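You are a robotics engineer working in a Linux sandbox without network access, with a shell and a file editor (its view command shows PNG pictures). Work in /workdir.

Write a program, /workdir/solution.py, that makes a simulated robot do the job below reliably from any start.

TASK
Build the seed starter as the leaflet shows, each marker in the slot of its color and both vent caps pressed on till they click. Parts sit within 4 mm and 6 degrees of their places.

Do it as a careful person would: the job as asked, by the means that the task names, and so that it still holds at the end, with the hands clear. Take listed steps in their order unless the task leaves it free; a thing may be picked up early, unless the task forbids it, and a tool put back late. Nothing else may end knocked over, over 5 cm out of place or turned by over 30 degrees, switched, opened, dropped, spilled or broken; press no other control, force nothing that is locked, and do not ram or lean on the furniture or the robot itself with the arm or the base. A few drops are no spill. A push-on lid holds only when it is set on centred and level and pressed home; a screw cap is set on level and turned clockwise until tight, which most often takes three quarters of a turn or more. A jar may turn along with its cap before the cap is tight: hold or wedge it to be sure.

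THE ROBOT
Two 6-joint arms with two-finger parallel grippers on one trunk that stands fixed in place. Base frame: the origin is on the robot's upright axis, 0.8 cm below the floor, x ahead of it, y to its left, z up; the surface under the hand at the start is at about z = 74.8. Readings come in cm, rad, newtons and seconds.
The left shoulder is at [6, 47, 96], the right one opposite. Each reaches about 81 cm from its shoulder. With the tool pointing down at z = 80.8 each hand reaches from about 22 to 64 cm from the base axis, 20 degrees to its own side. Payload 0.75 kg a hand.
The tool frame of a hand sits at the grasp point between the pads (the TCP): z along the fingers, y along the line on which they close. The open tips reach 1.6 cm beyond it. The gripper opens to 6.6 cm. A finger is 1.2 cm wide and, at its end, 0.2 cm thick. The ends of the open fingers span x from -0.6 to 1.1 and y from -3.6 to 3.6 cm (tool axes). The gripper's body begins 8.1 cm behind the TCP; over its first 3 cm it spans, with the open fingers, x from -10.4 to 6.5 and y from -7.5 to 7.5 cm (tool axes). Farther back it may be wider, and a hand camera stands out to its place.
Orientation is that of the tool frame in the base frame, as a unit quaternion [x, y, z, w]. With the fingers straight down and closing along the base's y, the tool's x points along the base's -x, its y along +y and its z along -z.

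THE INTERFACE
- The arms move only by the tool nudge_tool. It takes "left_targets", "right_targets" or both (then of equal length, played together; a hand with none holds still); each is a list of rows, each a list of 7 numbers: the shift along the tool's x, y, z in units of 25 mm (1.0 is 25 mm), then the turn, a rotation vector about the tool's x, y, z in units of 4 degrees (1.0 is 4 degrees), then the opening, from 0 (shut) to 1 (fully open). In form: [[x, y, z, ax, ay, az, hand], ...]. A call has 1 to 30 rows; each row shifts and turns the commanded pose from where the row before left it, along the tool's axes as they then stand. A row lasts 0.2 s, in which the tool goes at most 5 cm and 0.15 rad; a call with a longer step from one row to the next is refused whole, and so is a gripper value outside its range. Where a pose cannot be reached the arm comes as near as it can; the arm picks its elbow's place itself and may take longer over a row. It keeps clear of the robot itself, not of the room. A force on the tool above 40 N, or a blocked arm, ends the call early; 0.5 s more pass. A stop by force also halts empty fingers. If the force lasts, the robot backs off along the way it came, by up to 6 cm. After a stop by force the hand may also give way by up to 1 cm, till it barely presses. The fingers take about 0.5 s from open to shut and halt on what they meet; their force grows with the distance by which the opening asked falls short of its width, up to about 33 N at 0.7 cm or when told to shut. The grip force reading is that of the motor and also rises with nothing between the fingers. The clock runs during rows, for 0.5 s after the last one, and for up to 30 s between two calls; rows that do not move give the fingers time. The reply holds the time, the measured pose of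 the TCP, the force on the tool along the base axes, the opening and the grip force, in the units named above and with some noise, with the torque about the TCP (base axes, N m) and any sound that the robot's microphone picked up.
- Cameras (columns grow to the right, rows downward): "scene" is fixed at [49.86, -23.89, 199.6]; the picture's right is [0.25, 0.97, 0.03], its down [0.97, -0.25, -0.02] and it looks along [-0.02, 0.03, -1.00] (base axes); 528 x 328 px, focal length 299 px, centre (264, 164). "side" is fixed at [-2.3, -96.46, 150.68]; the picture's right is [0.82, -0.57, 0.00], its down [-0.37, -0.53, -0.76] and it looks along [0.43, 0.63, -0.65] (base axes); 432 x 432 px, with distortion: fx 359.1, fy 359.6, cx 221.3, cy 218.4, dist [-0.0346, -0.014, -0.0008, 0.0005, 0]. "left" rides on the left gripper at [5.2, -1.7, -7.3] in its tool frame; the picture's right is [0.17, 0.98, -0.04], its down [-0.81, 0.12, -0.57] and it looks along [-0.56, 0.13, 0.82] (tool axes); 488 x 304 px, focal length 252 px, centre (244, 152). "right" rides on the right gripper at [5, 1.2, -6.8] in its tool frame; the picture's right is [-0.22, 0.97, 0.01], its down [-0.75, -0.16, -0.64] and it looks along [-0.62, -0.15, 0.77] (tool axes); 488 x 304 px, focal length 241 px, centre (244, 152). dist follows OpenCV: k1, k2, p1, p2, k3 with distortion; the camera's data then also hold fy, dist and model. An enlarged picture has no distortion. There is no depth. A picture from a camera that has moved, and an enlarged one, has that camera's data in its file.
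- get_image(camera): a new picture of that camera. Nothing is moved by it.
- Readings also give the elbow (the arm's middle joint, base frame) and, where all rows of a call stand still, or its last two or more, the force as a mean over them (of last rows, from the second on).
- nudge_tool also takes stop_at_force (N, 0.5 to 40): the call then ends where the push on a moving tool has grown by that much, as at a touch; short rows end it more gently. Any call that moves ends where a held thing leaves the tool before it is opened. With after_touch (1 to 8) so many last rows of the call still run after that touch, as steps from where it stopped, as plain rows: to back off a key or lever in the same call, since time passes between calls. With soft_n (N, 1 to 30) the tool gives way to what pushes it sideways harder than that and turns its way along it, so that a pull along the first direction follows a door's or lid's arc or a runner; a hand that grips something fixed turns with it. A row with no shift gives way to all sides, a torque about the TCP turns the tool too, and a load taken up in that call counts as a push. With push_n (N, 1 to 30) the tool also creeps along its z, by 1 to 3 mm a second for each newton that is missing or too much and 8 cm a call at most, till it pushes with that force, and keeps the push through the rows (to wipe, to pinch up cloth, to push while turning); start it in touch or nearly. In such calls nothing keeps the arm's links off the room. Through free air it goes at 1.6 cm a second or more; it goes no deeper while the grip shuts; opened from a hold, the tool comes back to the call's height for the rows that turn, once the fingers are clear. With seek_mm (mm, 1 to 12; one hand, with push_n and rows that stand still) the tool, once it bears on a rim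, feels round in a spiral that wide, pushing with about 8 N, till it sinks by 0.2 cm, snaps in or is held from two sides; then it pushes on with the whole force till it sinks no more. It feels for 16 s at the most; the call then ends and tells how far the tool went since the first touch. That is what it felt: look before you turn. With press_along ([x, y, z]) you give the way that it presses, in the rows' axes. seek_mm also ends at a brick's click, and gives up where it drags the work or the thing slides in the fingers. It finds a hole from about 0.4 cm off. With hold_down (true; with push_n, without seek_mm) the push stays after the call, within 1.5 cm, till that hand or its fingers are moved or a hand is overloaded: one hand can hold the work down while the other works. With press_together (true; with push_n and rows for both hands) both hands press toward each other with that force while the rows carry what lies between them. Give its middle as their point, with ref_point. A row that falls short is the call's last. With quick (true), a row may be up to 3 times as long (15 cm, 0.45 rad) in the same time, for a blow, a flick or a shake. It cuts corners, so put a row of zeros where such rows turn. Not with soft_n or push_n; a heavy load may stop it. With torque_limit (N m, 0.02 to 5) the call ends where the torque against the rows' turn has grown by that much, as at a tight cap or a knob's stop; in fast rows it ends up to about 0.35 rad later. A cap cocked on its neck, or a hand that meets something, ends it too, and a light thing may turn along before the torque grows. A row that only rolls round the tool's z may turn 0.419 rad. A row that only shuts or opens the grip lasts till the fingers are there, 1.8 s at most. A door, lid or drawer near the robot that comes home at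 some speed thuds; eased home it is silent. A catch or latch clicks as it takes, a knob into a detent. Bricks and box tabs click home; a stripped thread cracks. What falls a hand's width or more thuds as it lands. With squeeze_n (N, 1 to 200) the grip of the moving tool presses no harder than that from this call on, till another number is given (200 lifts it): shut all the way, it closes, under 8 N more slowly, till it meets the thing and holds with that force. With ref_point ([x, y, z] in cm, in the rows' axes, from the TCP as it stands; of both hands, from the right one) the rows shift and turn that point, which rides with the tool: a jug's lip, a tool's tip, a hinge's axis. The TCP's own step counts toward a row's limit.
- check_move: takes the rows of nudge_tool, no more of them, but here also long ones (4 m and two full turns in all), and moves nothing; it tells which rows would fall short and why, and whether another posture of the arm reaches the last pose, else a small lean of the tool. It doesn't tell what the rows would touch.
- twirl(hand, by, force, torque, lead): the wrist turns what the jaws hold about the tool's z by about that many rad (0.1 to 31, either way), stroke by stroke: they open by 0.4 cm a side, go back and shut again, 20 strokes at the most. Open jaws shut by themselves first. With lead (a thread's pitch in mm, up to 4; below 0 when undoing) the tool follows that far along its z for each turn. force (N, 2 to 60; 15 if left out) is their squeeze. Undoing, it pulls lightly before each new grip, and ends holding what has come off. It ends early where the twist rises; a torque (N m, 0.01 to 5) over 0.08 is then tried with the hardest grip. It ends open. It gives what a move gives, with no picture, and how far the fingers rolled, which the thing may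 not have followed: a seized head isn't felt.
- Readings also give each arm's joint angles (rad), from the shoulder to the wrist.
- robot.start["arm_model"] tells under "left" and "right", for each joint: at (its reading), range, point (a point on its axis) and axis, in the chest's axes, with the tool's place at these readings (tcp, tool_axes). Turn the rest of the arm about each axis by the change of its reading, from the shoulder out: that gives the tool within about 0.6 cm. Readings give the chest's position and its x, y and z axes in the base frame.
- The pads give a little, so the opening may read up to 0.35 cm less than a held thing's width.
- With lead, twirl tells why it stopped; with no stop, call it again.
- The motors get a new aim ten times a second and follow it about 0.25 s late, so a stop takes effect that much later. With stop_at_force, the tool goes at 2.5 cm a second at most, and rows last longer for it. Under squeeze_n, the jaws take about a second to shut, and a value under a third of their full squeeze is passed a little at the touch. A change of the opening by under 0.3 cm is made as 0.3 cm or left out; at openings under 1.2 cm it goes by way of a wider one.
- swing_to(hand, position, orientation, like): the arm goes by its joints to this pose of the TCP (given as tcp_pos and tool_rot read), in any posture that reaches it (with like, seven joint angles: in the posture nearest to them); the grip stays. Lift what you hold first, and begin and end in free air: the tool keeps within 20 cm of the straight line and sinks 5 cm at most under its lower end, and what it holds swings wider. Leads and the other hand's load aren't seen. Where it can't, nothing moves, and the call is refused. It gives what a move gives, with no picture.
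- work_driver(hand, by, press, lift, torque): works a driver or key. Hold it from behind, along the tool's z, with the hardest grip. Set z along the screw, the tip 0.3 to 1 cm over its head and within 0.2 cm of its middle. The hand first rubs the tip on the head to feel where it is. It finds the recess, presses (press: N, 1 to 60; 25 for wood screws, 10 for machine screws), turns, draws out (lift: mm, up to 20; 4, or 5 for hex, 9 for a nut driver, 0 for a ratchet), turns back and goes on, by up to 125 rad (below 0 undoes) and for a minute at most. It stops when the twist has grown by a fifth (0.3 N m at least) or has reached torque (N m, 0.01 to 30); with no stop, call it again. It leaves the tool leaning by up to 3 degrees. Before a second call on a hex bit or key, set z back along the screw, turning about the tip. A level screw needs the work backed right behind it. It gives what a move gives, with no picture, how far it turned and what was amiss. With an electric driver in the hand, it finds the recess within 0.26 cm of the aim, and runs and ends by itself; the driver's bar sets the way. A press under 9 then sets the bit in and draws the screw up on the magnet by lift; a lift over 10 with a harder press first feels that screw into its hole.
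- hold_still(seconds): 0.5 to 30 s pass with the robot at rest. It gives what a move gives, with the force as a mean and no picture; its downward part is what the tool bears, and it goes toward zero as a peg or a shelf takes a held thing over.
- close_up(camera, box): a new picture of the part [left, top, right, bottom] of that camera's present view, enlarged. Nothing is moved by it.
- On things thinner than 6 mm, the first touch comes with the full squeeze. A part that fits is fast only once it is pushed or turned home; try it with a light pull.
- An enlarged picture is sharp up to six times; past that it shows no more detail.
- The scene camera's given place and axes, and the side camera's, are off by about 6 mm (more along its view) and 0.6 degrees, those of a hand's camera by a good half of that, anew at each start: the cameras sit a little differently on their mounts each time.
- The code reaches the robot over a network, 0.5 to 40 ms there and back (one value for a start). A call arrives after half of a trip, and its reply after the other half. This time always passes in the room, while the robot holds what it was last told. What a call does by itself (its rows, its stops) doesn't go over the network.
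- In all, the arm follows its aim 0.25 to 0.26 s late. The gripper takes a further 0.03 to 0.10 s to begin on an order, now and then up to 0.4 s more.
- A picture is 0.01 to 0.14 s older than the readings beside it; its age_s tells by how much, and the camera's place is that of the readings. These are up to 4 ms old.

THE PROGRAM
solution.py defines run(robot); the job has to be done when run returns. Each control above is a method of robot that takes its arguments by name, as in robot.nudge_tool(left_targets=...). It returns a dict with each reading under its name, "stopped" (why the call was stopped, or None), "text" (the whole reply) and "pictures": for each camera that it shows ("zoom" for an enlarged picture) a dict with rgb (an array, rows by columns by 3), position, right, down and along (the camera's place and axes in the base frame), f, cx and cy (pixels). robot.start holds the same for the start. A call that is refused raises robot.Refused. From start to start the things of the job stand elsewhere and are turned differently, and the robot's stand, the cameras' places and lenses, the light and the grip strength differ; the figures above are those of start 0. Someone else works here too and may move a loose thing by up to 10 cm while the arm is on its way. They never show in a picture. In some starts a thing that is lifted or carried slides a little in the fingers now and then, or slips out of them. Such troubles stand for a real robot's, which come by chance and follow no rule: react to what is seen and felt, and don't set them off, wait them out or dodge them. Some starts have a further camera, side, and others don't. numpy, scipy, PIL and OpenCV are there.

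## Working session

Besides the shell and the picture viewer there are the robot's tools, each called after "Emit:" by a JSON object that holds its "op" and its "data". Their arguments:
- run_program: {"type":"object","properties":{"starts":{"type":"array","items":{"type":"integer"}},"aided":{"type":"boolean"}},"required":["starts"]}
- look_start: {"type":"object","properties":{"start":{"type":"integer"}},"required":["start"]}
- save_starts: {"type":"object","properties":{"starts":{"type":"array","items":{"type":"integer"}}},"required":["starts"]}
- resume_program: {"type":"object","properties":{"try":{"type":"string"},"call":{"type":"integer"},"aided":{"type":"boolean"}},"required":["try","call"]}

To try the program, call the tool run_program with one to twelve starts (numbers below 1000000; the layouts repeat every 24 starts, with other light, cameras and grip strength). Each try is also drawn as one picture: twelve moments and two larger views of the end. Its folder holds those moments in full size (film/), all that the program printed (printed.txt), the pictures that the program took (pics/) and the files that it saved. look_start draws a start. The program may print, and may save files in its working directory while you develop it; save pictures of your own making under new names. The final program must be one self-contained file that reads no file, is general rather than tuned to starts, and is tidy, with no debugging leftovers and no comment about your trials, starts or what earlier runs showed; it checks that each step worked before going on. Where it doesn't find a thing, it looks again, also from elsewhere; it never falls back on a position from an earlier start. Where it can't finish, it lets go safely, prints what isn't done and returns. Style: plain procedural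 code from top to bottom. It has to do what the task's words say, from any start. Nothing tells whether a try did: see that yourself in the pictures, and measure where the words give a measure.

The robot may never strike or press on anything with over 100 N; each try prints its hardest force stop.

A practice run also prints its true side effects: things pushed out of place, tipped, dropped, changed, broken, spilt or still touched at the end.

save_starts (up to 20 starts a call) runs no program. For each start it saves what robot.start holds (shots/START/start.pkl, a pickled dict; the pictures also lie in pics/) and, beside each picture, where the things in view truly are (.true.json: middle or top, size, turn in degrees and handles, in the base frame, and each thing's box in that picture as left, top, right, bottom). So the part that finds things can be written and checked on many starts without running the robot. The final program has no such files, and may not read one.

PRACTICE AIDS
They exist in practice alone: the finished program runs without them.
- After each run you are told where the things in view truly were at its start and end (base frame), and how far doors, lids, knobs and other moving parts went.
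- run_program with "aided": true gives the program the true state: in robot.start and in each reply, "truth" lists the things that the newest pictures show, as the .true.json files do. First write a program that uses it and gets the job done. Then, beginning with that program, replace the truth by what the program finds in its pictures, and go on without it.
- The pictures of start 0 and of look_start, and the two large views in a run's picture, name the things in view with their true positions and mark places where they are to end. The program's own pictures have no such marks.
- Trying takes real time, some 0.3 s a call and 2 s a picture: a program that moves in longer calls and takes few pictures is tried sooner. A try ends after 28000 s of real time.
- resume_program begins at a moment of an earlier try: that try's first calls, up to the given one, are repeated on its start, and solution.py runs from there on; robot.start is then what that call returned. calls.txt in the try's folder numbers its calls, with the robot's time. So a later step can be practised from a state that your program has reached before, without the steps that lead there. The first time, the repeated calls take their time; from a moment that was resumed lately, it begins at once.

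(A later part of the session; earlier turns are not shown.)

View /workdir/pics/a.png

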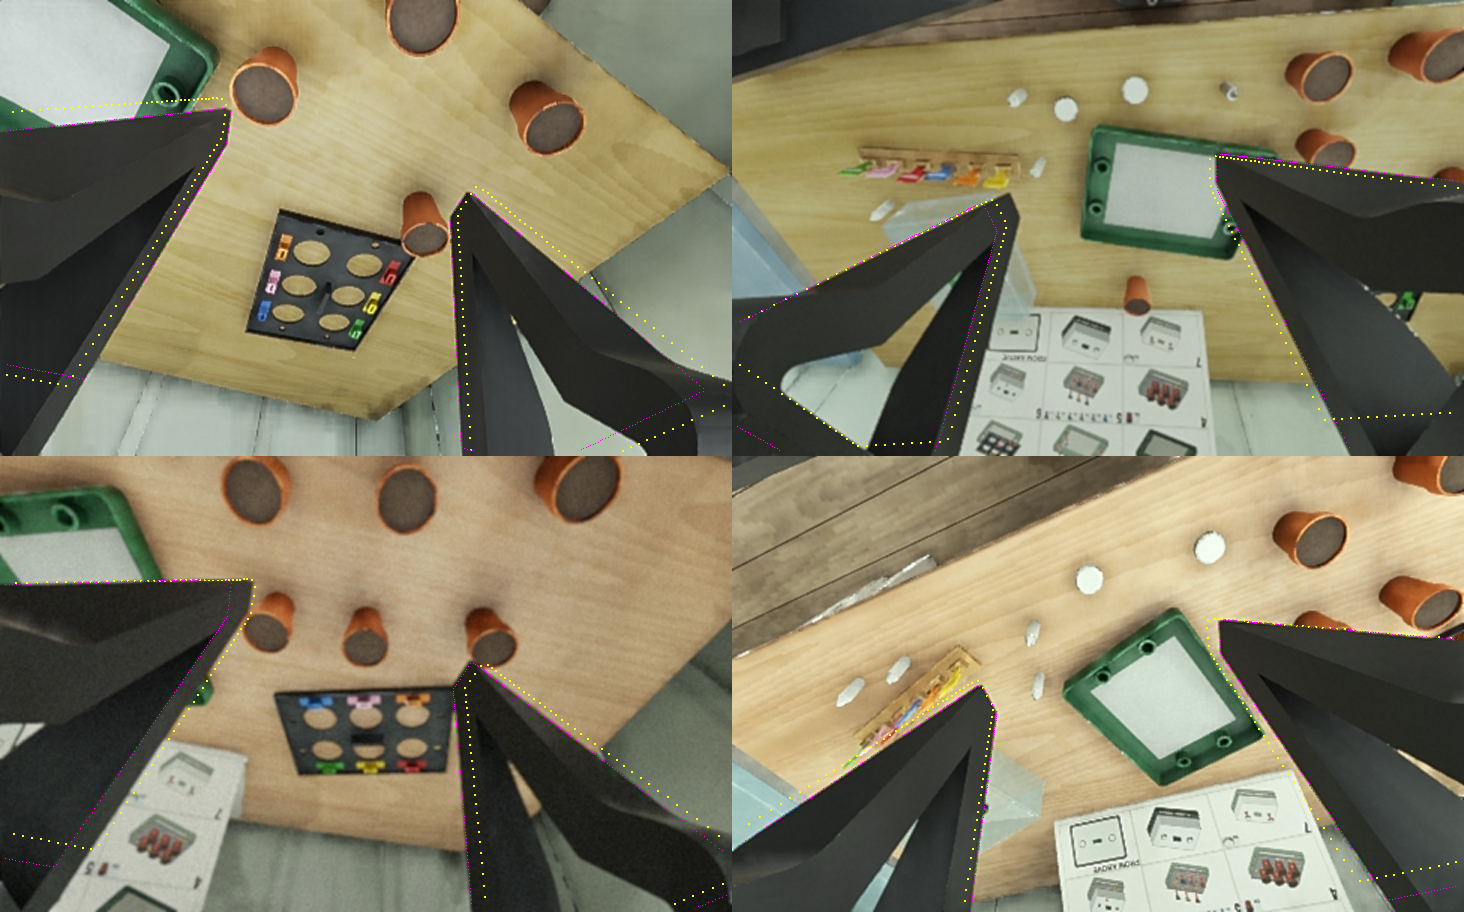

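```bash
cd /workdir && ./mk; wc -l src/*.py && cat src/a_*.py
```

```text
  252 src/a_motion.py
  143 src/b_shapes.py
  190 src/c_vision.py
  171 src/d_survey.py
  279 src/e_plan.py
   46 src/f_travel.py
  157 src/g_look.py
  114 src/h_calib.py
  232 src/i_job.py
    7 src/y_run.py
   83 src/z_log.py
 1674 total
"""Builds the seed starter: legs, deck, pots, markers, dome and vent caps go onto the reservoir in that order.

Lengths are in cm, angles in rad; a pose is a 4 x 4 matrix in the base frame unless said otherwise.
"""
import itertools

import cv2
import numpy as np
from scipy.optimize import least_squares, linear_sum_assignment
from scipy.spatial.transform import Rotation

# ---------------------------------------------------------------- poses

UP = np.array([0.0, 0.0, 1.0])


def unit(v):
    v = np.asarray(v, float)
    return v / (np.linalg.norm(v, axis=-1, keepdims=True) + 1e-12)


def size(v):
    return np.linalg.norm(v, axis=-1)


def wrap(angle, period=2 * np.pi):
    return (angle + period / 2) % period - period / 2


def pose(shift=(0, 0, 0), turn=(0, 0, 0)):
    T = np.eye(4)
    T[:3, :3] = cv2.Rodrigues(np.array(turn, float))[0]
    T[:3, 3] = shift
    return T


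def swivel(angle, axis=2):
    """Poses turned about one axis, as many as there are angles."""
    T = np.tile(np.eye(4), np.shape(angle) + (1, 1))
    i, j = (axis + 1) % 3, (axis + 2) % 3
    T[..., i, i] = T[..., j, j] = np.cos(angle)
    T[..., j, i], T[..., i, j] = np.sin(angle), -np.sin(angle)
    return T


def flat(x, y, z, yaw=0.0):
    x, y, z, yaw = np.broadcast_arrays(x, y, z, yaw)
    T = swivel(yaw)
    T[..., :3, 3] = np.stack([x, y, z], -1)
    return T


def inv(T):
    return np.linalg.inv(T)


def carry(T, points):
    return np.asarray(points, float) @ T[:3, :3].T + T[:3, 3]


def carry_all(poses, points):
    return points @ np.swapaxes(poses[..., :3, :3], -1, -2) + poses[..., None, :3, 3]


def turn_of(T):
    return Rotation.from_matrix(T[..., :3, :3]).as_rotvec()


def twist(T):
    return np.concatenate([T[..., :3, 3], turn_of(T)], -1)


def yaw_of(T):
    return np.arctan2(T[1, 0] - T[0, 1], T[0, 0] + T[1, 1])


def tilt_of(T):
    return np.arccos(np.clip(T[..., 2, 2], -1, 1))


def raised(T, height):
    return flat(0, 0, height) @ T


def hand_pose(point, yaw, lean=0.0):
    """Tool pose with level jaws; the fingers point down and, by lean, toward the heading yaw."""
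    return flat(*point, yaw) @ swivel(np.pi - lean, 1)


# ---------------------------------------------------------------- arms

# Angles of an arm: heading, slope of the upper arm, bend of the elbow, roll, pitch and spin of the hand.
LOWEST = np.array([-2.6, -1.2, 0.3, -2.3, 0.22, -2.85])
HIGHEST = np.array([2.6, 1.38, 2.7, 2.3, 2.1, 2.85])
# How far an arm may be from its readings: joint offsets, sag, shift of the shoulder, shift and turn of the tool.
ARM_DOUBT = np.array([0.03] * 5 + [0.1] + [0.02] * 4 + [0.3] * 3 + [0.15] * 3 + [0.01] * 3)
FULL_OPENING = 6.6


def make_arm(robot, side):
    model = robot.start["arm_model"][side]
    shoulder, elbow, wrist = np.array(model["point"])[[1, 3, 5]]
    arm = {"robot": robot, "side": side, "shoulder": shoulder + robot.start["chest position"],
           "links": size([elbow - shoulder, wrist - elbow, model["tcp"] - wrist]),
           "errors": np.zeros(len(ARM_DOUBT)), "play": np.array([5, 14, 8, 2, 2, 5]) / 1000,
           "opening": FULL_OPENING, "load": None, "hold": None, "parked": False}
    take_readings(arm, robot.start)
    arm["aim"] = arm["q"]
    return arm


def forward(arm, q):
    upper, fore, hand = (pose(length * UP) for length in arm["links"])
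    q = np.moveaxis(q, -1, 0)
    return (pose(arm["shoulder"]) @ swivel(q[0]) @ swivel(q[1], 1) @ upper @ swivel(q[2], 1) @ fore
            @ swivel(q[3]) @ swivel(q[4], 1) @ hand @ swivel(q[5]))


def inverse(arm, T, least_bend=0.0):
    """Angles for tool poses, elbow up. Out of reach, the arm points toward the pose with the least bend."""
    upper, fore, hand = arm["links"]
    x, y, z = np.moveaxis(T[..., :3, 3] - hand * T[..., :3, 2] - arm["shoulder"], -1, 0)
    heading = np.arctan2(y, x)
    bend = np.arccos(np.clip((x * x + y * y + z * z - upper ** 2 - fore ** 2) / (2 * upper * fore), -1, np.cos(least_bend)))
    slope = np.arctan2(np.hypot(x, y), z) - np.arctan2(fore * np.sin(bend), upper + fore * np.cos(bend))
    M = swivel(-slope - bend, 1) @ swivel(-heading) @ T
    return np.stack([heading, slope, bend, np.arctan2(M[..., 1, 2], M[..., 0, 2]), tilt_of(M),
                     np.arctan2(M[..., 2, 1], -M[..., 2, 0])], -1)


def burden(q):
    """The pull of gravity on each joint, 1 at its worst."""
    _, slope, bend, roll, pitch, _ = np.moveaxis(q, -1, 0)
    out, rise = np.sin(slope + bend), np.cos(slope + bend)
    return np.stack([0 * out, 0.6 * np.sin(slope) + 0.4 * out, out, -out * np.sin(roll) * np.sin(pitch),
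                     out * np.cos(roll) * np.cos(pitch) + rise * np.sin(pitch), 0 * out], -1)


def joint_errors(q, errors):
    return errors[:6] + burden(q) * np.r_[0, errors[6:10], 0]


def tool_at(arm, q=None, errors=None):
    """Where the tool truly is when the motors read q."""
    q, errors = arm["q"] if q is None else q, arm["errors"] if errors is None else errors
    return pose(errors[10:13]) @ forward(arm, q + joint_errors(q, errors)) @ pose(errors[13:16], errors[16:19])


def angles_for(arm, T, least_bend=0.0):
    errors = arm["errors"]
    q = inverse(arm, pose(-errors[10:13]) @ T @ inv(pose(errors[13:16], errors[16:19])), least_bend)
    return q - joint_errors(q - joint_errors(q, errors), errors)


def lead(arm, q, direction):
    """How far the motors' aim has to run ahead of joints that are to move in the given directions."""
    load = burden(q)
    return load * [0, -0.026, -0.006, 0, 0, 0] + direction * arm["play"] * np.where(np.arange(6) == 1, load / 0.85, 1)


def take_readings(arm, reply):
    side = arm["side"]
    arm["q"] = inverse(arm, pose(reply[side + "_tcp_pos"], Rotation.from_quat(reply[side + "_tool_rot"]).as_rotvec()))
    arm["width"] = reply[side + "_width"]
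    arm["force"] = np.array(reply.get(side + "_mean force", reply[side + "_force"]))


def send(arm, aims, **options):
    """Lead the motors' aim through these angles, one row each. Tells whether all rows ran."""
    rows, last = [], forward(arm, arm["aim"])
    for T in forward(arm, np.array(aims)):
        step = twist(inv(last) @ T)
        for left in range(int(max(size(step[:3]) / 4.9, size(step[3:]) / 0.145)) + 1, 0, -1):
            step = twist(inv(last) @ T) / left
            rows.append([*(step[:3] / 2.5).tolist(), *(np.degrees(step[3:]) / 4).tolist(), float(arm["opening"] / FULL_OPENING)])
            last = last @ pose(step[:3], step[3:])
    arm["heard"], arm["parked"] = "", False
    for first in range(0, len(rows), 30):
        reply = arm["robot"].nudge_tool(**{arm["side"] + "_targets": rows[first:first + 30]}, **options)
        take_readings(arm, reply)
        arm["heard"] += reply["text"].lower()
        if reply["stopped"] or "out of reach" in reply["text"]:
            arm["aim"] = arm["q"] + lead(arm, arm["q"], 0)
            return False
    arm["aim"] = aims[-1]
    return True


def follow(arm, path, touching=False):
    """Take the joints through a path of angles, allowing for their friction."""
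    at, aim, direction, aims = arm["q"], arm["aim"], np.zeros(6), []
    for q in path:
        moving = abs(q - at) > 0.0015
        direction, at = np.where(moving, np.sign(q - at), direction), np.where(moving, q, at)
        aim = np.where(direction != 0, q + lead(arm, q, direction), aim)
        aims.append(aim)
    done = send(arm, aims + [aim])
    if not touching:
        arm["aim"] = np.clip(arm["aim"], arm["q"] + lead(arm, arm["q"], -1), arm["q"] + lead(arm, arm["q"], 1))
    return done


def line(start, goal, count=12):
    shares = np.linspace(0, 1, count)[:, None]
    poses = np.tile(start, (count, 1, 1))
    poses[:, :3, :3] = start[:3, :3] @ Rotation.from_rotvec(shares * turn_of(inv(start) @ goal)).as_matrix()
    poses[:, :3, 3] += shares * (goal[:3, 3] - start[:3, 3])
    return poses


def paced(arm, poses, stride):
    """Angles, row by row, that pass through the poses at up to stride cm a row with a gentle start and end."""
    angles = np.clip(angles_for(arm, poses, LOWEST[2]), LOWEST - 0.1, HIGHEST + 0.03)
    steps = twist(inv(poses[:-1]) @ poses[1:])
    run = np.r_[0, np.cumsum(np.maximum(size(steps[:, :3]), 30 * np.maximum(size(steps[:, 3:]), 0.6 * abs(np.diff(angles, axis=0)).max(1))))]
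    speeds = [1.0]
    while sum(speeds) * stride / 3 < run[-1]:
        count = len(speeds) + 1
        speeds = [min(k + 1, count - k, 3) for k in range(count)]
    at = np.cumsum(speeds) / sum(speeds) * run[-1]
    return list(np.column_stack([np.interp(at, run, column) for column in angles.T]))


def glide(arm, *goals, stride=1.5, touching=False):
    """Move the tool in straight lines from goal to goal."""
    stops = [tool_at(arm), *goals]
    return follow(arm, [q for a, b in zip(stops, stops[1:]) for q in paced(arm, line(a, b), stride)], touching)


def settle(arm, goal, tolerance=0.13):
    for _ in range(4):
        miss = twist(inv(goal) @ tool_at(arm))
        if size(miss[:3]) < tolerance and size(miss[3:]) < tolerance / 8:
            break
        glide(arm, goal)


def set_grip(arm, opening, squeeze=200):
    arm["opening"] = min(opening, FULL_OPENING)
    send(arm, [arm["aim"]] * 4, squeeze_n=squeeze)


def measure_play(arm):
    """Rock all joints to and fro to learn how much motion their friction swallows."""
    middle, lags = arm["aim"], []
    for direction in (1, -1, 1):
        send(arm, [middle + direction * 0.01 * k for k in (1, 2, 3, 4, 4)])
        lags.append(arm["aim"] - arm["q"])
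    expected = lead(arm, middle, 1) - lead(arm, middle, -1)
    arm["play"][:3] *= np.clip(((lags[0] + lags[2]) / 2 - lags[1]) / expected, 0.5, 1.8)[:3]
```

```bash
cd /workdir && cat src/b_*.py src/c_*.py
```

```text
# ---------------------------------------------------------------- the parts, as convex pieces

# A tone is a colour to compare with, and how much lightness counts in that.
TONES = {
    "pale": ((190, 215, 255), 0.0), "white": ((255, 255, 255), 1.0), "dark": ((0, 0, 0), 1.0),
    "bright": ((900, 850, 600), 1.0), "green": ((0, 110, 45), 0.0), "clay": ((200, 55, 25), 0.2),
    "red": ((200, 0, 5), 0.0), "yellow": ((225, 210, 0), 0.0), "lime": ((30, 190, 15), 0.0),
    "orange": ((250, 110, 0), 0.0), "pink": ((255, 130, 220), 0.0), "blue": ((20, 90, 240), 0.0),
}
COLOURS = ("red", "yellow", "lime", "orange", "pink", "blue")
SOCKETS = [(x, y) for x in (-10.78, 10.78) for y in (-3.6, 3.6)]
HOLES = [(x, y) for y in (3.6, -3.6) for x in (-6.8, 0.0, 6.8)]
SLOTS = [(x, y) for y in (7.18, -7.18) for x in (-6.8, 0.0, 6.8)]
RINGS = [(-7.5, 0.0), (7.5, 0.0)]
RACK_PITCH, RACK_FLOOR = 4.2, 0.8


def piece(corners, tone, rank=1, facing=None, through=0):
    """A piece hides edges of no higher rank (rank 0 hides none); with facing, only seen from that side.

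    With through, the piece is one mouth of a hole and shows only inside the piece that many places on.
    """
    return {"corners": np.asarray(corners, float), "tone": tone, "rank": rank, "facing": facing, "through": through}


def moved(shape, T, scale=1.0):
    return [dict(part, corners=carry(T, part["corners"] * scale),
                 facing=None if part["facing"] is None else T[:3, :3] @ part["facing"]) for part in shape]


def above(shape, level):
    return [dict(part, corners=np.maximum(part["corners"], [-np.inf, -np.inf, level])) for part in shape]


def lathe(*profile):
    angles = np.linspace(0, 2 * np.pi, 36, endpoint=False)
    return np.array([(r * np.cos(a), r * np.sin(a), z) for r, z in profile for a in angles])


def block(half_x, half_y, heights, x=0.0, y=0.0, rounding=0.0):
    corners = []
    for sx, sy, z in itertools.product((1, -1), (1, -1), heights):
        for a in np.linspace(0, np.pi / 2, 4 if rounding else 1):
            corners.append((x + sx * (half_x - rounding + rounding * np.cos(a)), y + sy * (half_y - rounding + rounding * np.sin(a)), z))
        corners += [(x + sx * u, y + sy * half_y, z) for u in np.arange(1.2, half_x - 1.5, 2.4)]
        corners += [(x + sx * half_x, y + sy * v, z) for v in np.arange(1.2, half_y - 1.5, 2.4)]
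    return np.array(corners)


def finger_shape(width, length=5.6):
    tip = np.array([(x, width / 2 + y, 1.6) for x in (-0.2, 0.82) for y in (0.045, 0.22)])
    taper = np.array([(x, y, -1) for x in (-0.4, 0.17) for y in (0.119, 0.53)])
    return [piece(np.vstack([tip, tip + length * taper]) * [1, side, 1], "dark") for side in (1, -1)]


def socket_shape():
    return [piece(lathe((1.15, 1.74)), "bright"), piece(lathe((0.76, 1.65)), "dark", 2)]


def hole_shape():
    return [piece(lathe((2.37, 0.0)), "bright", 0, through=1), piece(lathe((2.37, 0.5)), "bright", 0, through=-1)]


def slot_shape(colour):
    return [piece(block(2.21, 0.61, [0.5]), colour), piece(block(0.96, 0.5, [0.5, 1.68], rounding=0.08), colour),
            piece(block(0.655, 0.2, [1.68]), "dark", 2)]


def ring_shape():
    return [piece(lathe((1.1, 7.25), (1.1, 8.05)), "green"),
            piece(lathe((0.84, 7.25)), "pale", 2, through=1), piece(lathe((0.84, 8.05)), "pale", 2, through=-1)]


def spread(shapes, places):
    return [part for shape, (x, y) in zip(shapes, places) for part in moved(shape, flat(x, y, 0))]


def reservoir_shape():
    outline = np.vstack([block(12.7, 9.2, [0], rounding=1.0), block(13.02, 9.53, [2.45], rounding=1.3), block(12.85, 9.36, [2.8], rounding=1.15)])
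    walls = [piece(block(0.1, 9.0, [1.0, 2.85], x=side * 12.4), None, 3, (side, 0, 0)) for side in (1, -1)]
    walls += [piece(block(12.5, 0.1, [1.0, 2.85], y=side * 8.9), None, 3, (0, side, 0)) for side in (1, -1)]
    return [piece(outline, "green", 0), piece(block(9.2, 7.0, [0.32]), "white", 0)] + walls + spread([socket_shape()] * 4, SOCKETS)


def deck_shape():
    return ([piece(block(12.5, 9.0, [0, 1.1]), "dark", 0), piece(block(2.5, 0.4, [0.5, 2.6]), None, 3)]
            + spread([hole_shape()] * 6, HOLES) + spread(map(slot_shape, COLOURS), SLOTS))


def dome_shape():
    handle = np.vstack([block(2.17, 0.75, [7.35, 9.3], rounding=0.3), block(1.97, 0.55, [7.25, 9.5], rounding=0.15)])
    return [piece(handle, "green"), piece(block(12.0, 8.5, [0, 7.05], rounding=0.6), "pale", 0)] + spread([ring_shape()] * 2, RINGS)


def leg_shape():
    return [piece(lathe((0.65, 0), (0.7, 0.05), (0.7, 3.95), (0.65, 4.0)), "pale"), piece(lathe((0.42, 3.7), (0.42, 4.6), (0.15, 5.2)), "pale")]


def pot_shape():
    return [piece(lathe((1.85, 0), (2.25, 4.78)), "clay"), piece(lathe((2.5, 4.78), (2.5, 6.2)), "clay"),
            piece(lathe((2.25, 6.2)), "dark", 2)]


def marker_shape(colour):
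    return [piece(block(0.6, 0.15, [0, 3.6]), colour), piece(block(1.5, 0.15, [3.4, 5.6]), colour)]


def cap_shape():
    return [piece(lathe((1.6, 0), (1.6, 1.25), (1.48, 1.4)), "pale"), piece(lathe((1.48, 1.4)), "white", 2)]


def shape_of(world, thing):
    makers = {"reservoir": reservoir_shape, "deck": deck_shape, "dome": dome_shape, "leg": leg_shape, "pot": pot_shape, "cap": cap_shape}
    shape = marker_shape(thing["colour"]) if thing["kind"] == "marker" else makers[thing["kind"]]()
    return moved(shape, np.eye(4), world["scale"])


# The room that each part takes up, as convex lumps.
LUMPS = {
    "reservoir": [block(12.7, 9.2, [0, 0.3])] + [block(0.3, 9.4, [0, 2.8], x=x) for x in (-12.7, 12.7)]
    + [block(12.9, 0.3, [0, 2.8], y=y) for y in (-9.2, 9.2)] + [lathe((1.15, 0), (1.15, 1.74)) + (x, y, 0) for x, y in SOCKETS],
    "deck": [block(12.5, 9.0, [0, 0.5]), block(2.5, 0.4, [0, 2.6])] + [block(0.96, 0.5, [0, 1.68], x, y) for x, y in SLOTS],
    "dome": [block(12.0, 8.5, [0, 7.25]), block(2.2, 0.75, [7.25, 9.5])],
    "rack": [block(12.8, 2.2, [0, 0.8]), block(11.8, 0.8, [0, 2.3])],
    "leg": [lathe((0.7, 0), (0.7, 4.0), (0.2, 5.2))[::6]],
    "pot": [lathe((1.85, 0), (2.5, 4.8), (2.5, 6.2))[::3]],
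    "marker": [np.vstack([block(0.6, 0.15, [0]), block(1.5, 0.15, [3.4, 5.6])])],
    "cap": [lathe((1.6, 0), (1.6, 1.4))[::4]],
}
# The ways in which a small part can rest on a level top, about its middle: standing first.
RESTS = {
    "leg": [np.eye(4), pose((-2.4, 0, 0.7), (0, np.pi / 2, 0))],
    "pot": [np.eye(4), pose((-3.3, 0, 1.83), (0, np.pi / 2 - 0.135, 0))],
    "cap": [np.eye(4)],
    "marker": [pose((0, 3.4, 0.15), (np.pi / 2, 0, 0))],
}


def sized(world, T):
    """A pose within a part, for the size that the parts have."""
    return flat(*T[:3, 3] * (world["scale"] - 1)) @ T


# ---------------------------------------------------------------- fitting shapes to pictures

SHARP_EDGE = 0.06


def make_picture(data):
    u, _, vt = np.linalg.svd(np.column_stack([data["right"], data["down"], data["along"]]))
    place = pose(data["position"])
    place[:3, :3] = u @ vt
    rgb = np.asarray(data["rgb"], np.float32)
    return {"rgb": rgb, "hue": colour_space(cv2.GaussianBlur(rgb, (0, 0), 0.7)), "tones": {}, "screens": [],
            "f": data["f"], "centre": np.array([data["cx"], data["cy"]]) - 0.5, "read": place, "place": place}


def colour_space(rgb):
    """Red against green, yellow against blue, and a little lightness, all in logarithms."""
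    return np.log(np.asarray(rgb, np.float32) + 12) @ np.float32([[1, 0.4, 0.15], [-1, 0.4, 0.15], [0, -0.8, 0.15]])


def likeness(picture, tone):
    if tone not in picture["tones"]:
        colour, weight = TONES[tone]
        gloom = (tone == "pale") * (2.0 - picture["hue"][..., 2]).clip(0)
        picture["tones"][tone] = -size((picture["hue"] - colour_space(colour)) * np.float32([1, 1, weight])) - gloom
    return picture["tones"][tone]


def project(picture, points):
    seen = carry(inv(picture["place"]), points)
    return picture["centre"] + picture["f"] * seen[..., :2] / np.maximum(seen[..., 2:], 0.3)


def ray_hit(picture, pixels, height):
    rays = np.insert((np.asarray(pixels, float) - picture["centre"]) / picture["f"], 2, 1, axis=-1) @ picture["place"][:3, :3].T
    return picture["place"][:3, 3] + rays * (height - picture["place"][2, 3]) / rays[..., 2:]


def sample(image, pixels):
    pixels = pixels.astype(np.float32)
    return cv2.remap(image, pixels[..., 0], pixels[..., 1], cv2.INTER_LINEAR, borderMode=cv2.BORDER_REPLICATE)


def within(picture, pixels, margin=3):
    return ((pixels > margin) & (pixels < np.array(picture["rgb"].shape[1::-1]) - 1 - margin)).all(-1)


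def silhouette(picture, T, corners):
    """Outline of a convex piece: its corners in order, their pixels, and the outward normals of its sides."""
    corners = corners[carry(inv(picture["place"]) @ T, corners)[:, 2] > 0.8]
    if len(corners) < 3:
        return None
    pixels = project(picture, carry(T, corners))
    order = cv2.convexHull(pixels.astype(np.float32), returnPoints=False)[:, 0]
    sides = np.roll(pixels[order], -1, 0) - pixels[order]
    return corners[order], pixels[order], unit(sides[:, ::-1] * [1, -1])


def outside(outline, pixels):
    return (pixels @ outline[2].T - (outline[1] * outline[2]).sum(1)).max(-1)


def hide(picture, shape, T):
    """Note that this shape stands in front of whatever else is sought in the picture."""
    picture["screens"] += filter(None, (silhouette(picture, T, part["corners"]) for part in shape))


def trace(picture, shape, T, spacing=5.0):
    """Points along the visible edges of a shape: place in the shape, pixel, outward normal, index of the piece."""
    outlines = [silhouette(picture, T, part["corners"]) for part in shape]
    eye = carry(inv(T), picture["place"][:3, 3])
    found = [(np.zeros((0, 3)), np.zeros((0, 2)), np.zeros((0, 2)), np.zeros(0, int))]
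    for index, (part, outline) in enumerate(zip(shape, outlines)):
        if outline is None or part["tone"] is None:
            continue
        corners, pixels, normals = outline
        run = np.r_[0, np.cumsum(np.linalg.norm(np.roll(pixels, -1, 0) - pixels, axis=1))]
        count = int(np.clip(run[-1] / spacing, 10, 400))
        at = np.interp((np.arange(count) + 0.5) / count * run[-1], run, np.arange(len(run)))
        side = np.minimum(at.astype(int), len(corners) - 1)
        points = corners[side] + (np.roll(corners, -1, 0) - corners)[side] * (at - side)[:, None]
        pixels = project(picture, carry(T, points))
        keep = within(picture, pixels)
        if not keep.any():
            continue
        for other, cover in zip(shape, outlines):
            if other is not part and cover is not None and other["rank"] >= max(part["rank"], 1) and not other["through"]:
                if other["facing"] is None or (eye - other["corners"][0]) @ other["facing"] > 0:
                    keep &= outside(cover, pixels) > 0.7
        if part["through"] and outlines[index + part["through"]] is not None:
            keep &= outside(outlines[index + part["through"]], pixels) < 0.2
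        for screen in picture["screens"]:
            keep &= outside(screen, pixels) > picture["f"] / 100
        found.append((points[keep], pixels[keep], normals[side][keep], np.full(keep.sum(), index)))
    return [np.concatenate(column) for column in zip(*found)]


def find_edges(picture, shape, pixels, normals, pieces, reach):
    """How far out along each normal the piece's tone ends, and how sharply."""
    steps = np.arange(-reach - 2.5, reach + 2.6, 0.5)
    lines = pixels[:, None] + steps[:, None] * normals[:, None]
    tones = np.array([part["tone"] for part in shape])[pieces]
    profile = np.zeros(lines.shape[:2], np.float32)
    for tone in set(tones):
        profile[tones == tone] = sample(likeness(picture, tone), lines[tones == tone])
    fall = profile[:, 2:-8] - profile[:, 8:-2]
    best = np.argmax(np.sqrt(np.maximum(fall, 0)) * np.exp(-0.4 * (steps[5:-5] / reach) ** 2), axis=1)
    rows, near = np.arange(len(best)), best[:, None] + np.arange(11)
    colours = sample(picture["rgb"], lines[rows[:, None], near])
    change = (np.diff(colours, axis=1) * unit(colours[:, 8] - colours[:, 2])[:, None]).sum(-1).clip(1e-3) ** 2
    return (change * (steps[near[:, :-1]] + 0.25)).sum(1) / change.sum(1), fall[rows, best]


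def fit(pictures, shape, T, slack, reaches=(6, 3, 2), guess=None):
    """Pull a shape's edges onto the pictures. slack: how far it may be from guess, along and about its own axes."""
    guess = T if guess is None else guess
    prior = np.diag(np.array(slack, float) ** -2)
    result = {"pose": T, "share": 0.0, "count": 0, "weight": np.zeros((6, 6))}
    for reach in reaches:
        slopes, gaps, widths, falls = [], [], [], []
        for picture in pictures:
            points, pixels, normals, pieces = trace(picture, shape, T)
            if len(points):
                view = inv(picture["place"]) @ T
                seen = carry(view, points)
                zoom = picture["f"] / seen[:, 2]
                gap, fall = find_edges(picture, shape, pixels, normals, pieces, round(reach * max(1, np.median(zoom) / 35)))
                push = np.c_[normals, -(normals * seen[:, :2]).sum(1) / seen[:, 2]] * zoom[:, None] @ view[:3, :3]
                slopes.append(np.c_[push, np.cross(points, push)])
                gaps.append(gap), widths.append(0.4 + 0.012 * zoom), falls.append(fall)
        if sum(map(len, gaps)) < 8:
            return dict(result, share=0.0, count=0)
        slopes, gaps, widths, falls = map(np.concatenate, (slopes, gaps, widths, falls))
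        sharp = np.clip(falls / SHARP_EDGE - 0.5, 0, 1)
        step = np.zeros(6)
        for loose in (reach, reach / 2, reach / 3, reach / 4):
            miss = (gaps - slopes @ step) / widths
            trust = sharp / (1 + (miss / max(1.0, loose)) ** 2) ** 1.5 / widths ** 2
            trust *= min(0.5, 40 / (sharp.sum() + 1))
            weight = slopes.T @ (slopes * trust[:, None])
            step = np.linalg.solve(weight + prior, slopes.T @ (trust * gaps) + prior @ twist(inv(T) @ guess))
        T = T @ pose(step[:3], step[3:])
        matched = (abs(miss) < 2) & (falls > SHARP_EDGE)
        result = {"pose": T, "share": matched.mean(), "count": matched.sum(), "weight": weight}
    return result


def search(picture, shape, T, radius, turns=(0.0,), axis=2):
    """Coarse search: slide the shape by up to radius across one of its axes and try some turns about that axis."""
    view = inv(picture["place"]) @ T
    points = trace(picture, shape, T, 12)[0]
    middle = points.mean(0) if len(points) else shape[0]["corners"].mean(0)
    zoom = picture["f"] / np.linalg.norm(carry(view, middle))
    count = int(np.clip(radius * zoom / 1.5, 2, 14))
    blur = max(1, round(0.6 * radius * zoom / count))
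    grid = np.mgrid[-count:count + 1, -count:count + 1].reshape(2, -1).T / count
    grid = grid[(grid ** 2).sum(1) < 1.1]
    shifts = np.insert(grid * radius, axis, 0, axis=1) @ T[:3, :3].T
    slopes = {}
    for tone in {part["tone"] for part in shape} - {None}:
        if (tone, blur) not in picture["tones"]:
            soft = cv2.GaussianBlur(likeness(picture, tone), (0, 0), blur)
            picture["tones"][tone, blur] = np.dstack(np.gradient(soft)[::-1]) * np.float32(-2.5 * blur)
        slopes[tone] = picture["tones"][tone, blur]
    best, best_score = T, 0.0
    for turn in turns:
        turned = T @ swivel(turn, axis)
        points, _, normals, pieces = trace(picture, shape, turned, 12)
        if len(points) < 6:
            continue
        pixels = project(picture, carry(turned, points)[:, None] + shifts)
        tones = np.array([part["tone"] for part in shape])[pieces]
        fall = np.zeros(pixels.shape[:2])
        for tone in set(tones):
            fall[tones == tone] = (sample(slopes[tone], pixels[tones == tone]) * normals[tones == tone, None]).sum(-1)
        score = (fall / (abs(fall) + 0.15) * within(picture, pixels)).mean(0) * (1 - 0.15 * (grid ** 2).sum(1))
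        if score.max() > best_score:
            best, best_score = pose(shifts[score.argmax()]) @ turned, score.max()
    return best


def locate(pictures, shape, T, slack, radius=0.0, turns=(0.0,), axis=2, pivot=None):
    """Find a shape near the pose T. Search and slack go by the axes of the pivot, which is T if left out."""
    pivot = T if pivot is None else pivot
    local = inv(pivot) @ T
    shape = moved(shape, local)
    start = search(pictures[0], shape, pivot, radius, turns, axis) if radius else pivot
    found = fit(pictures, shape, start, slack, guess=pivot)
    return dict(found, pose=found["pose"] @ local)
```

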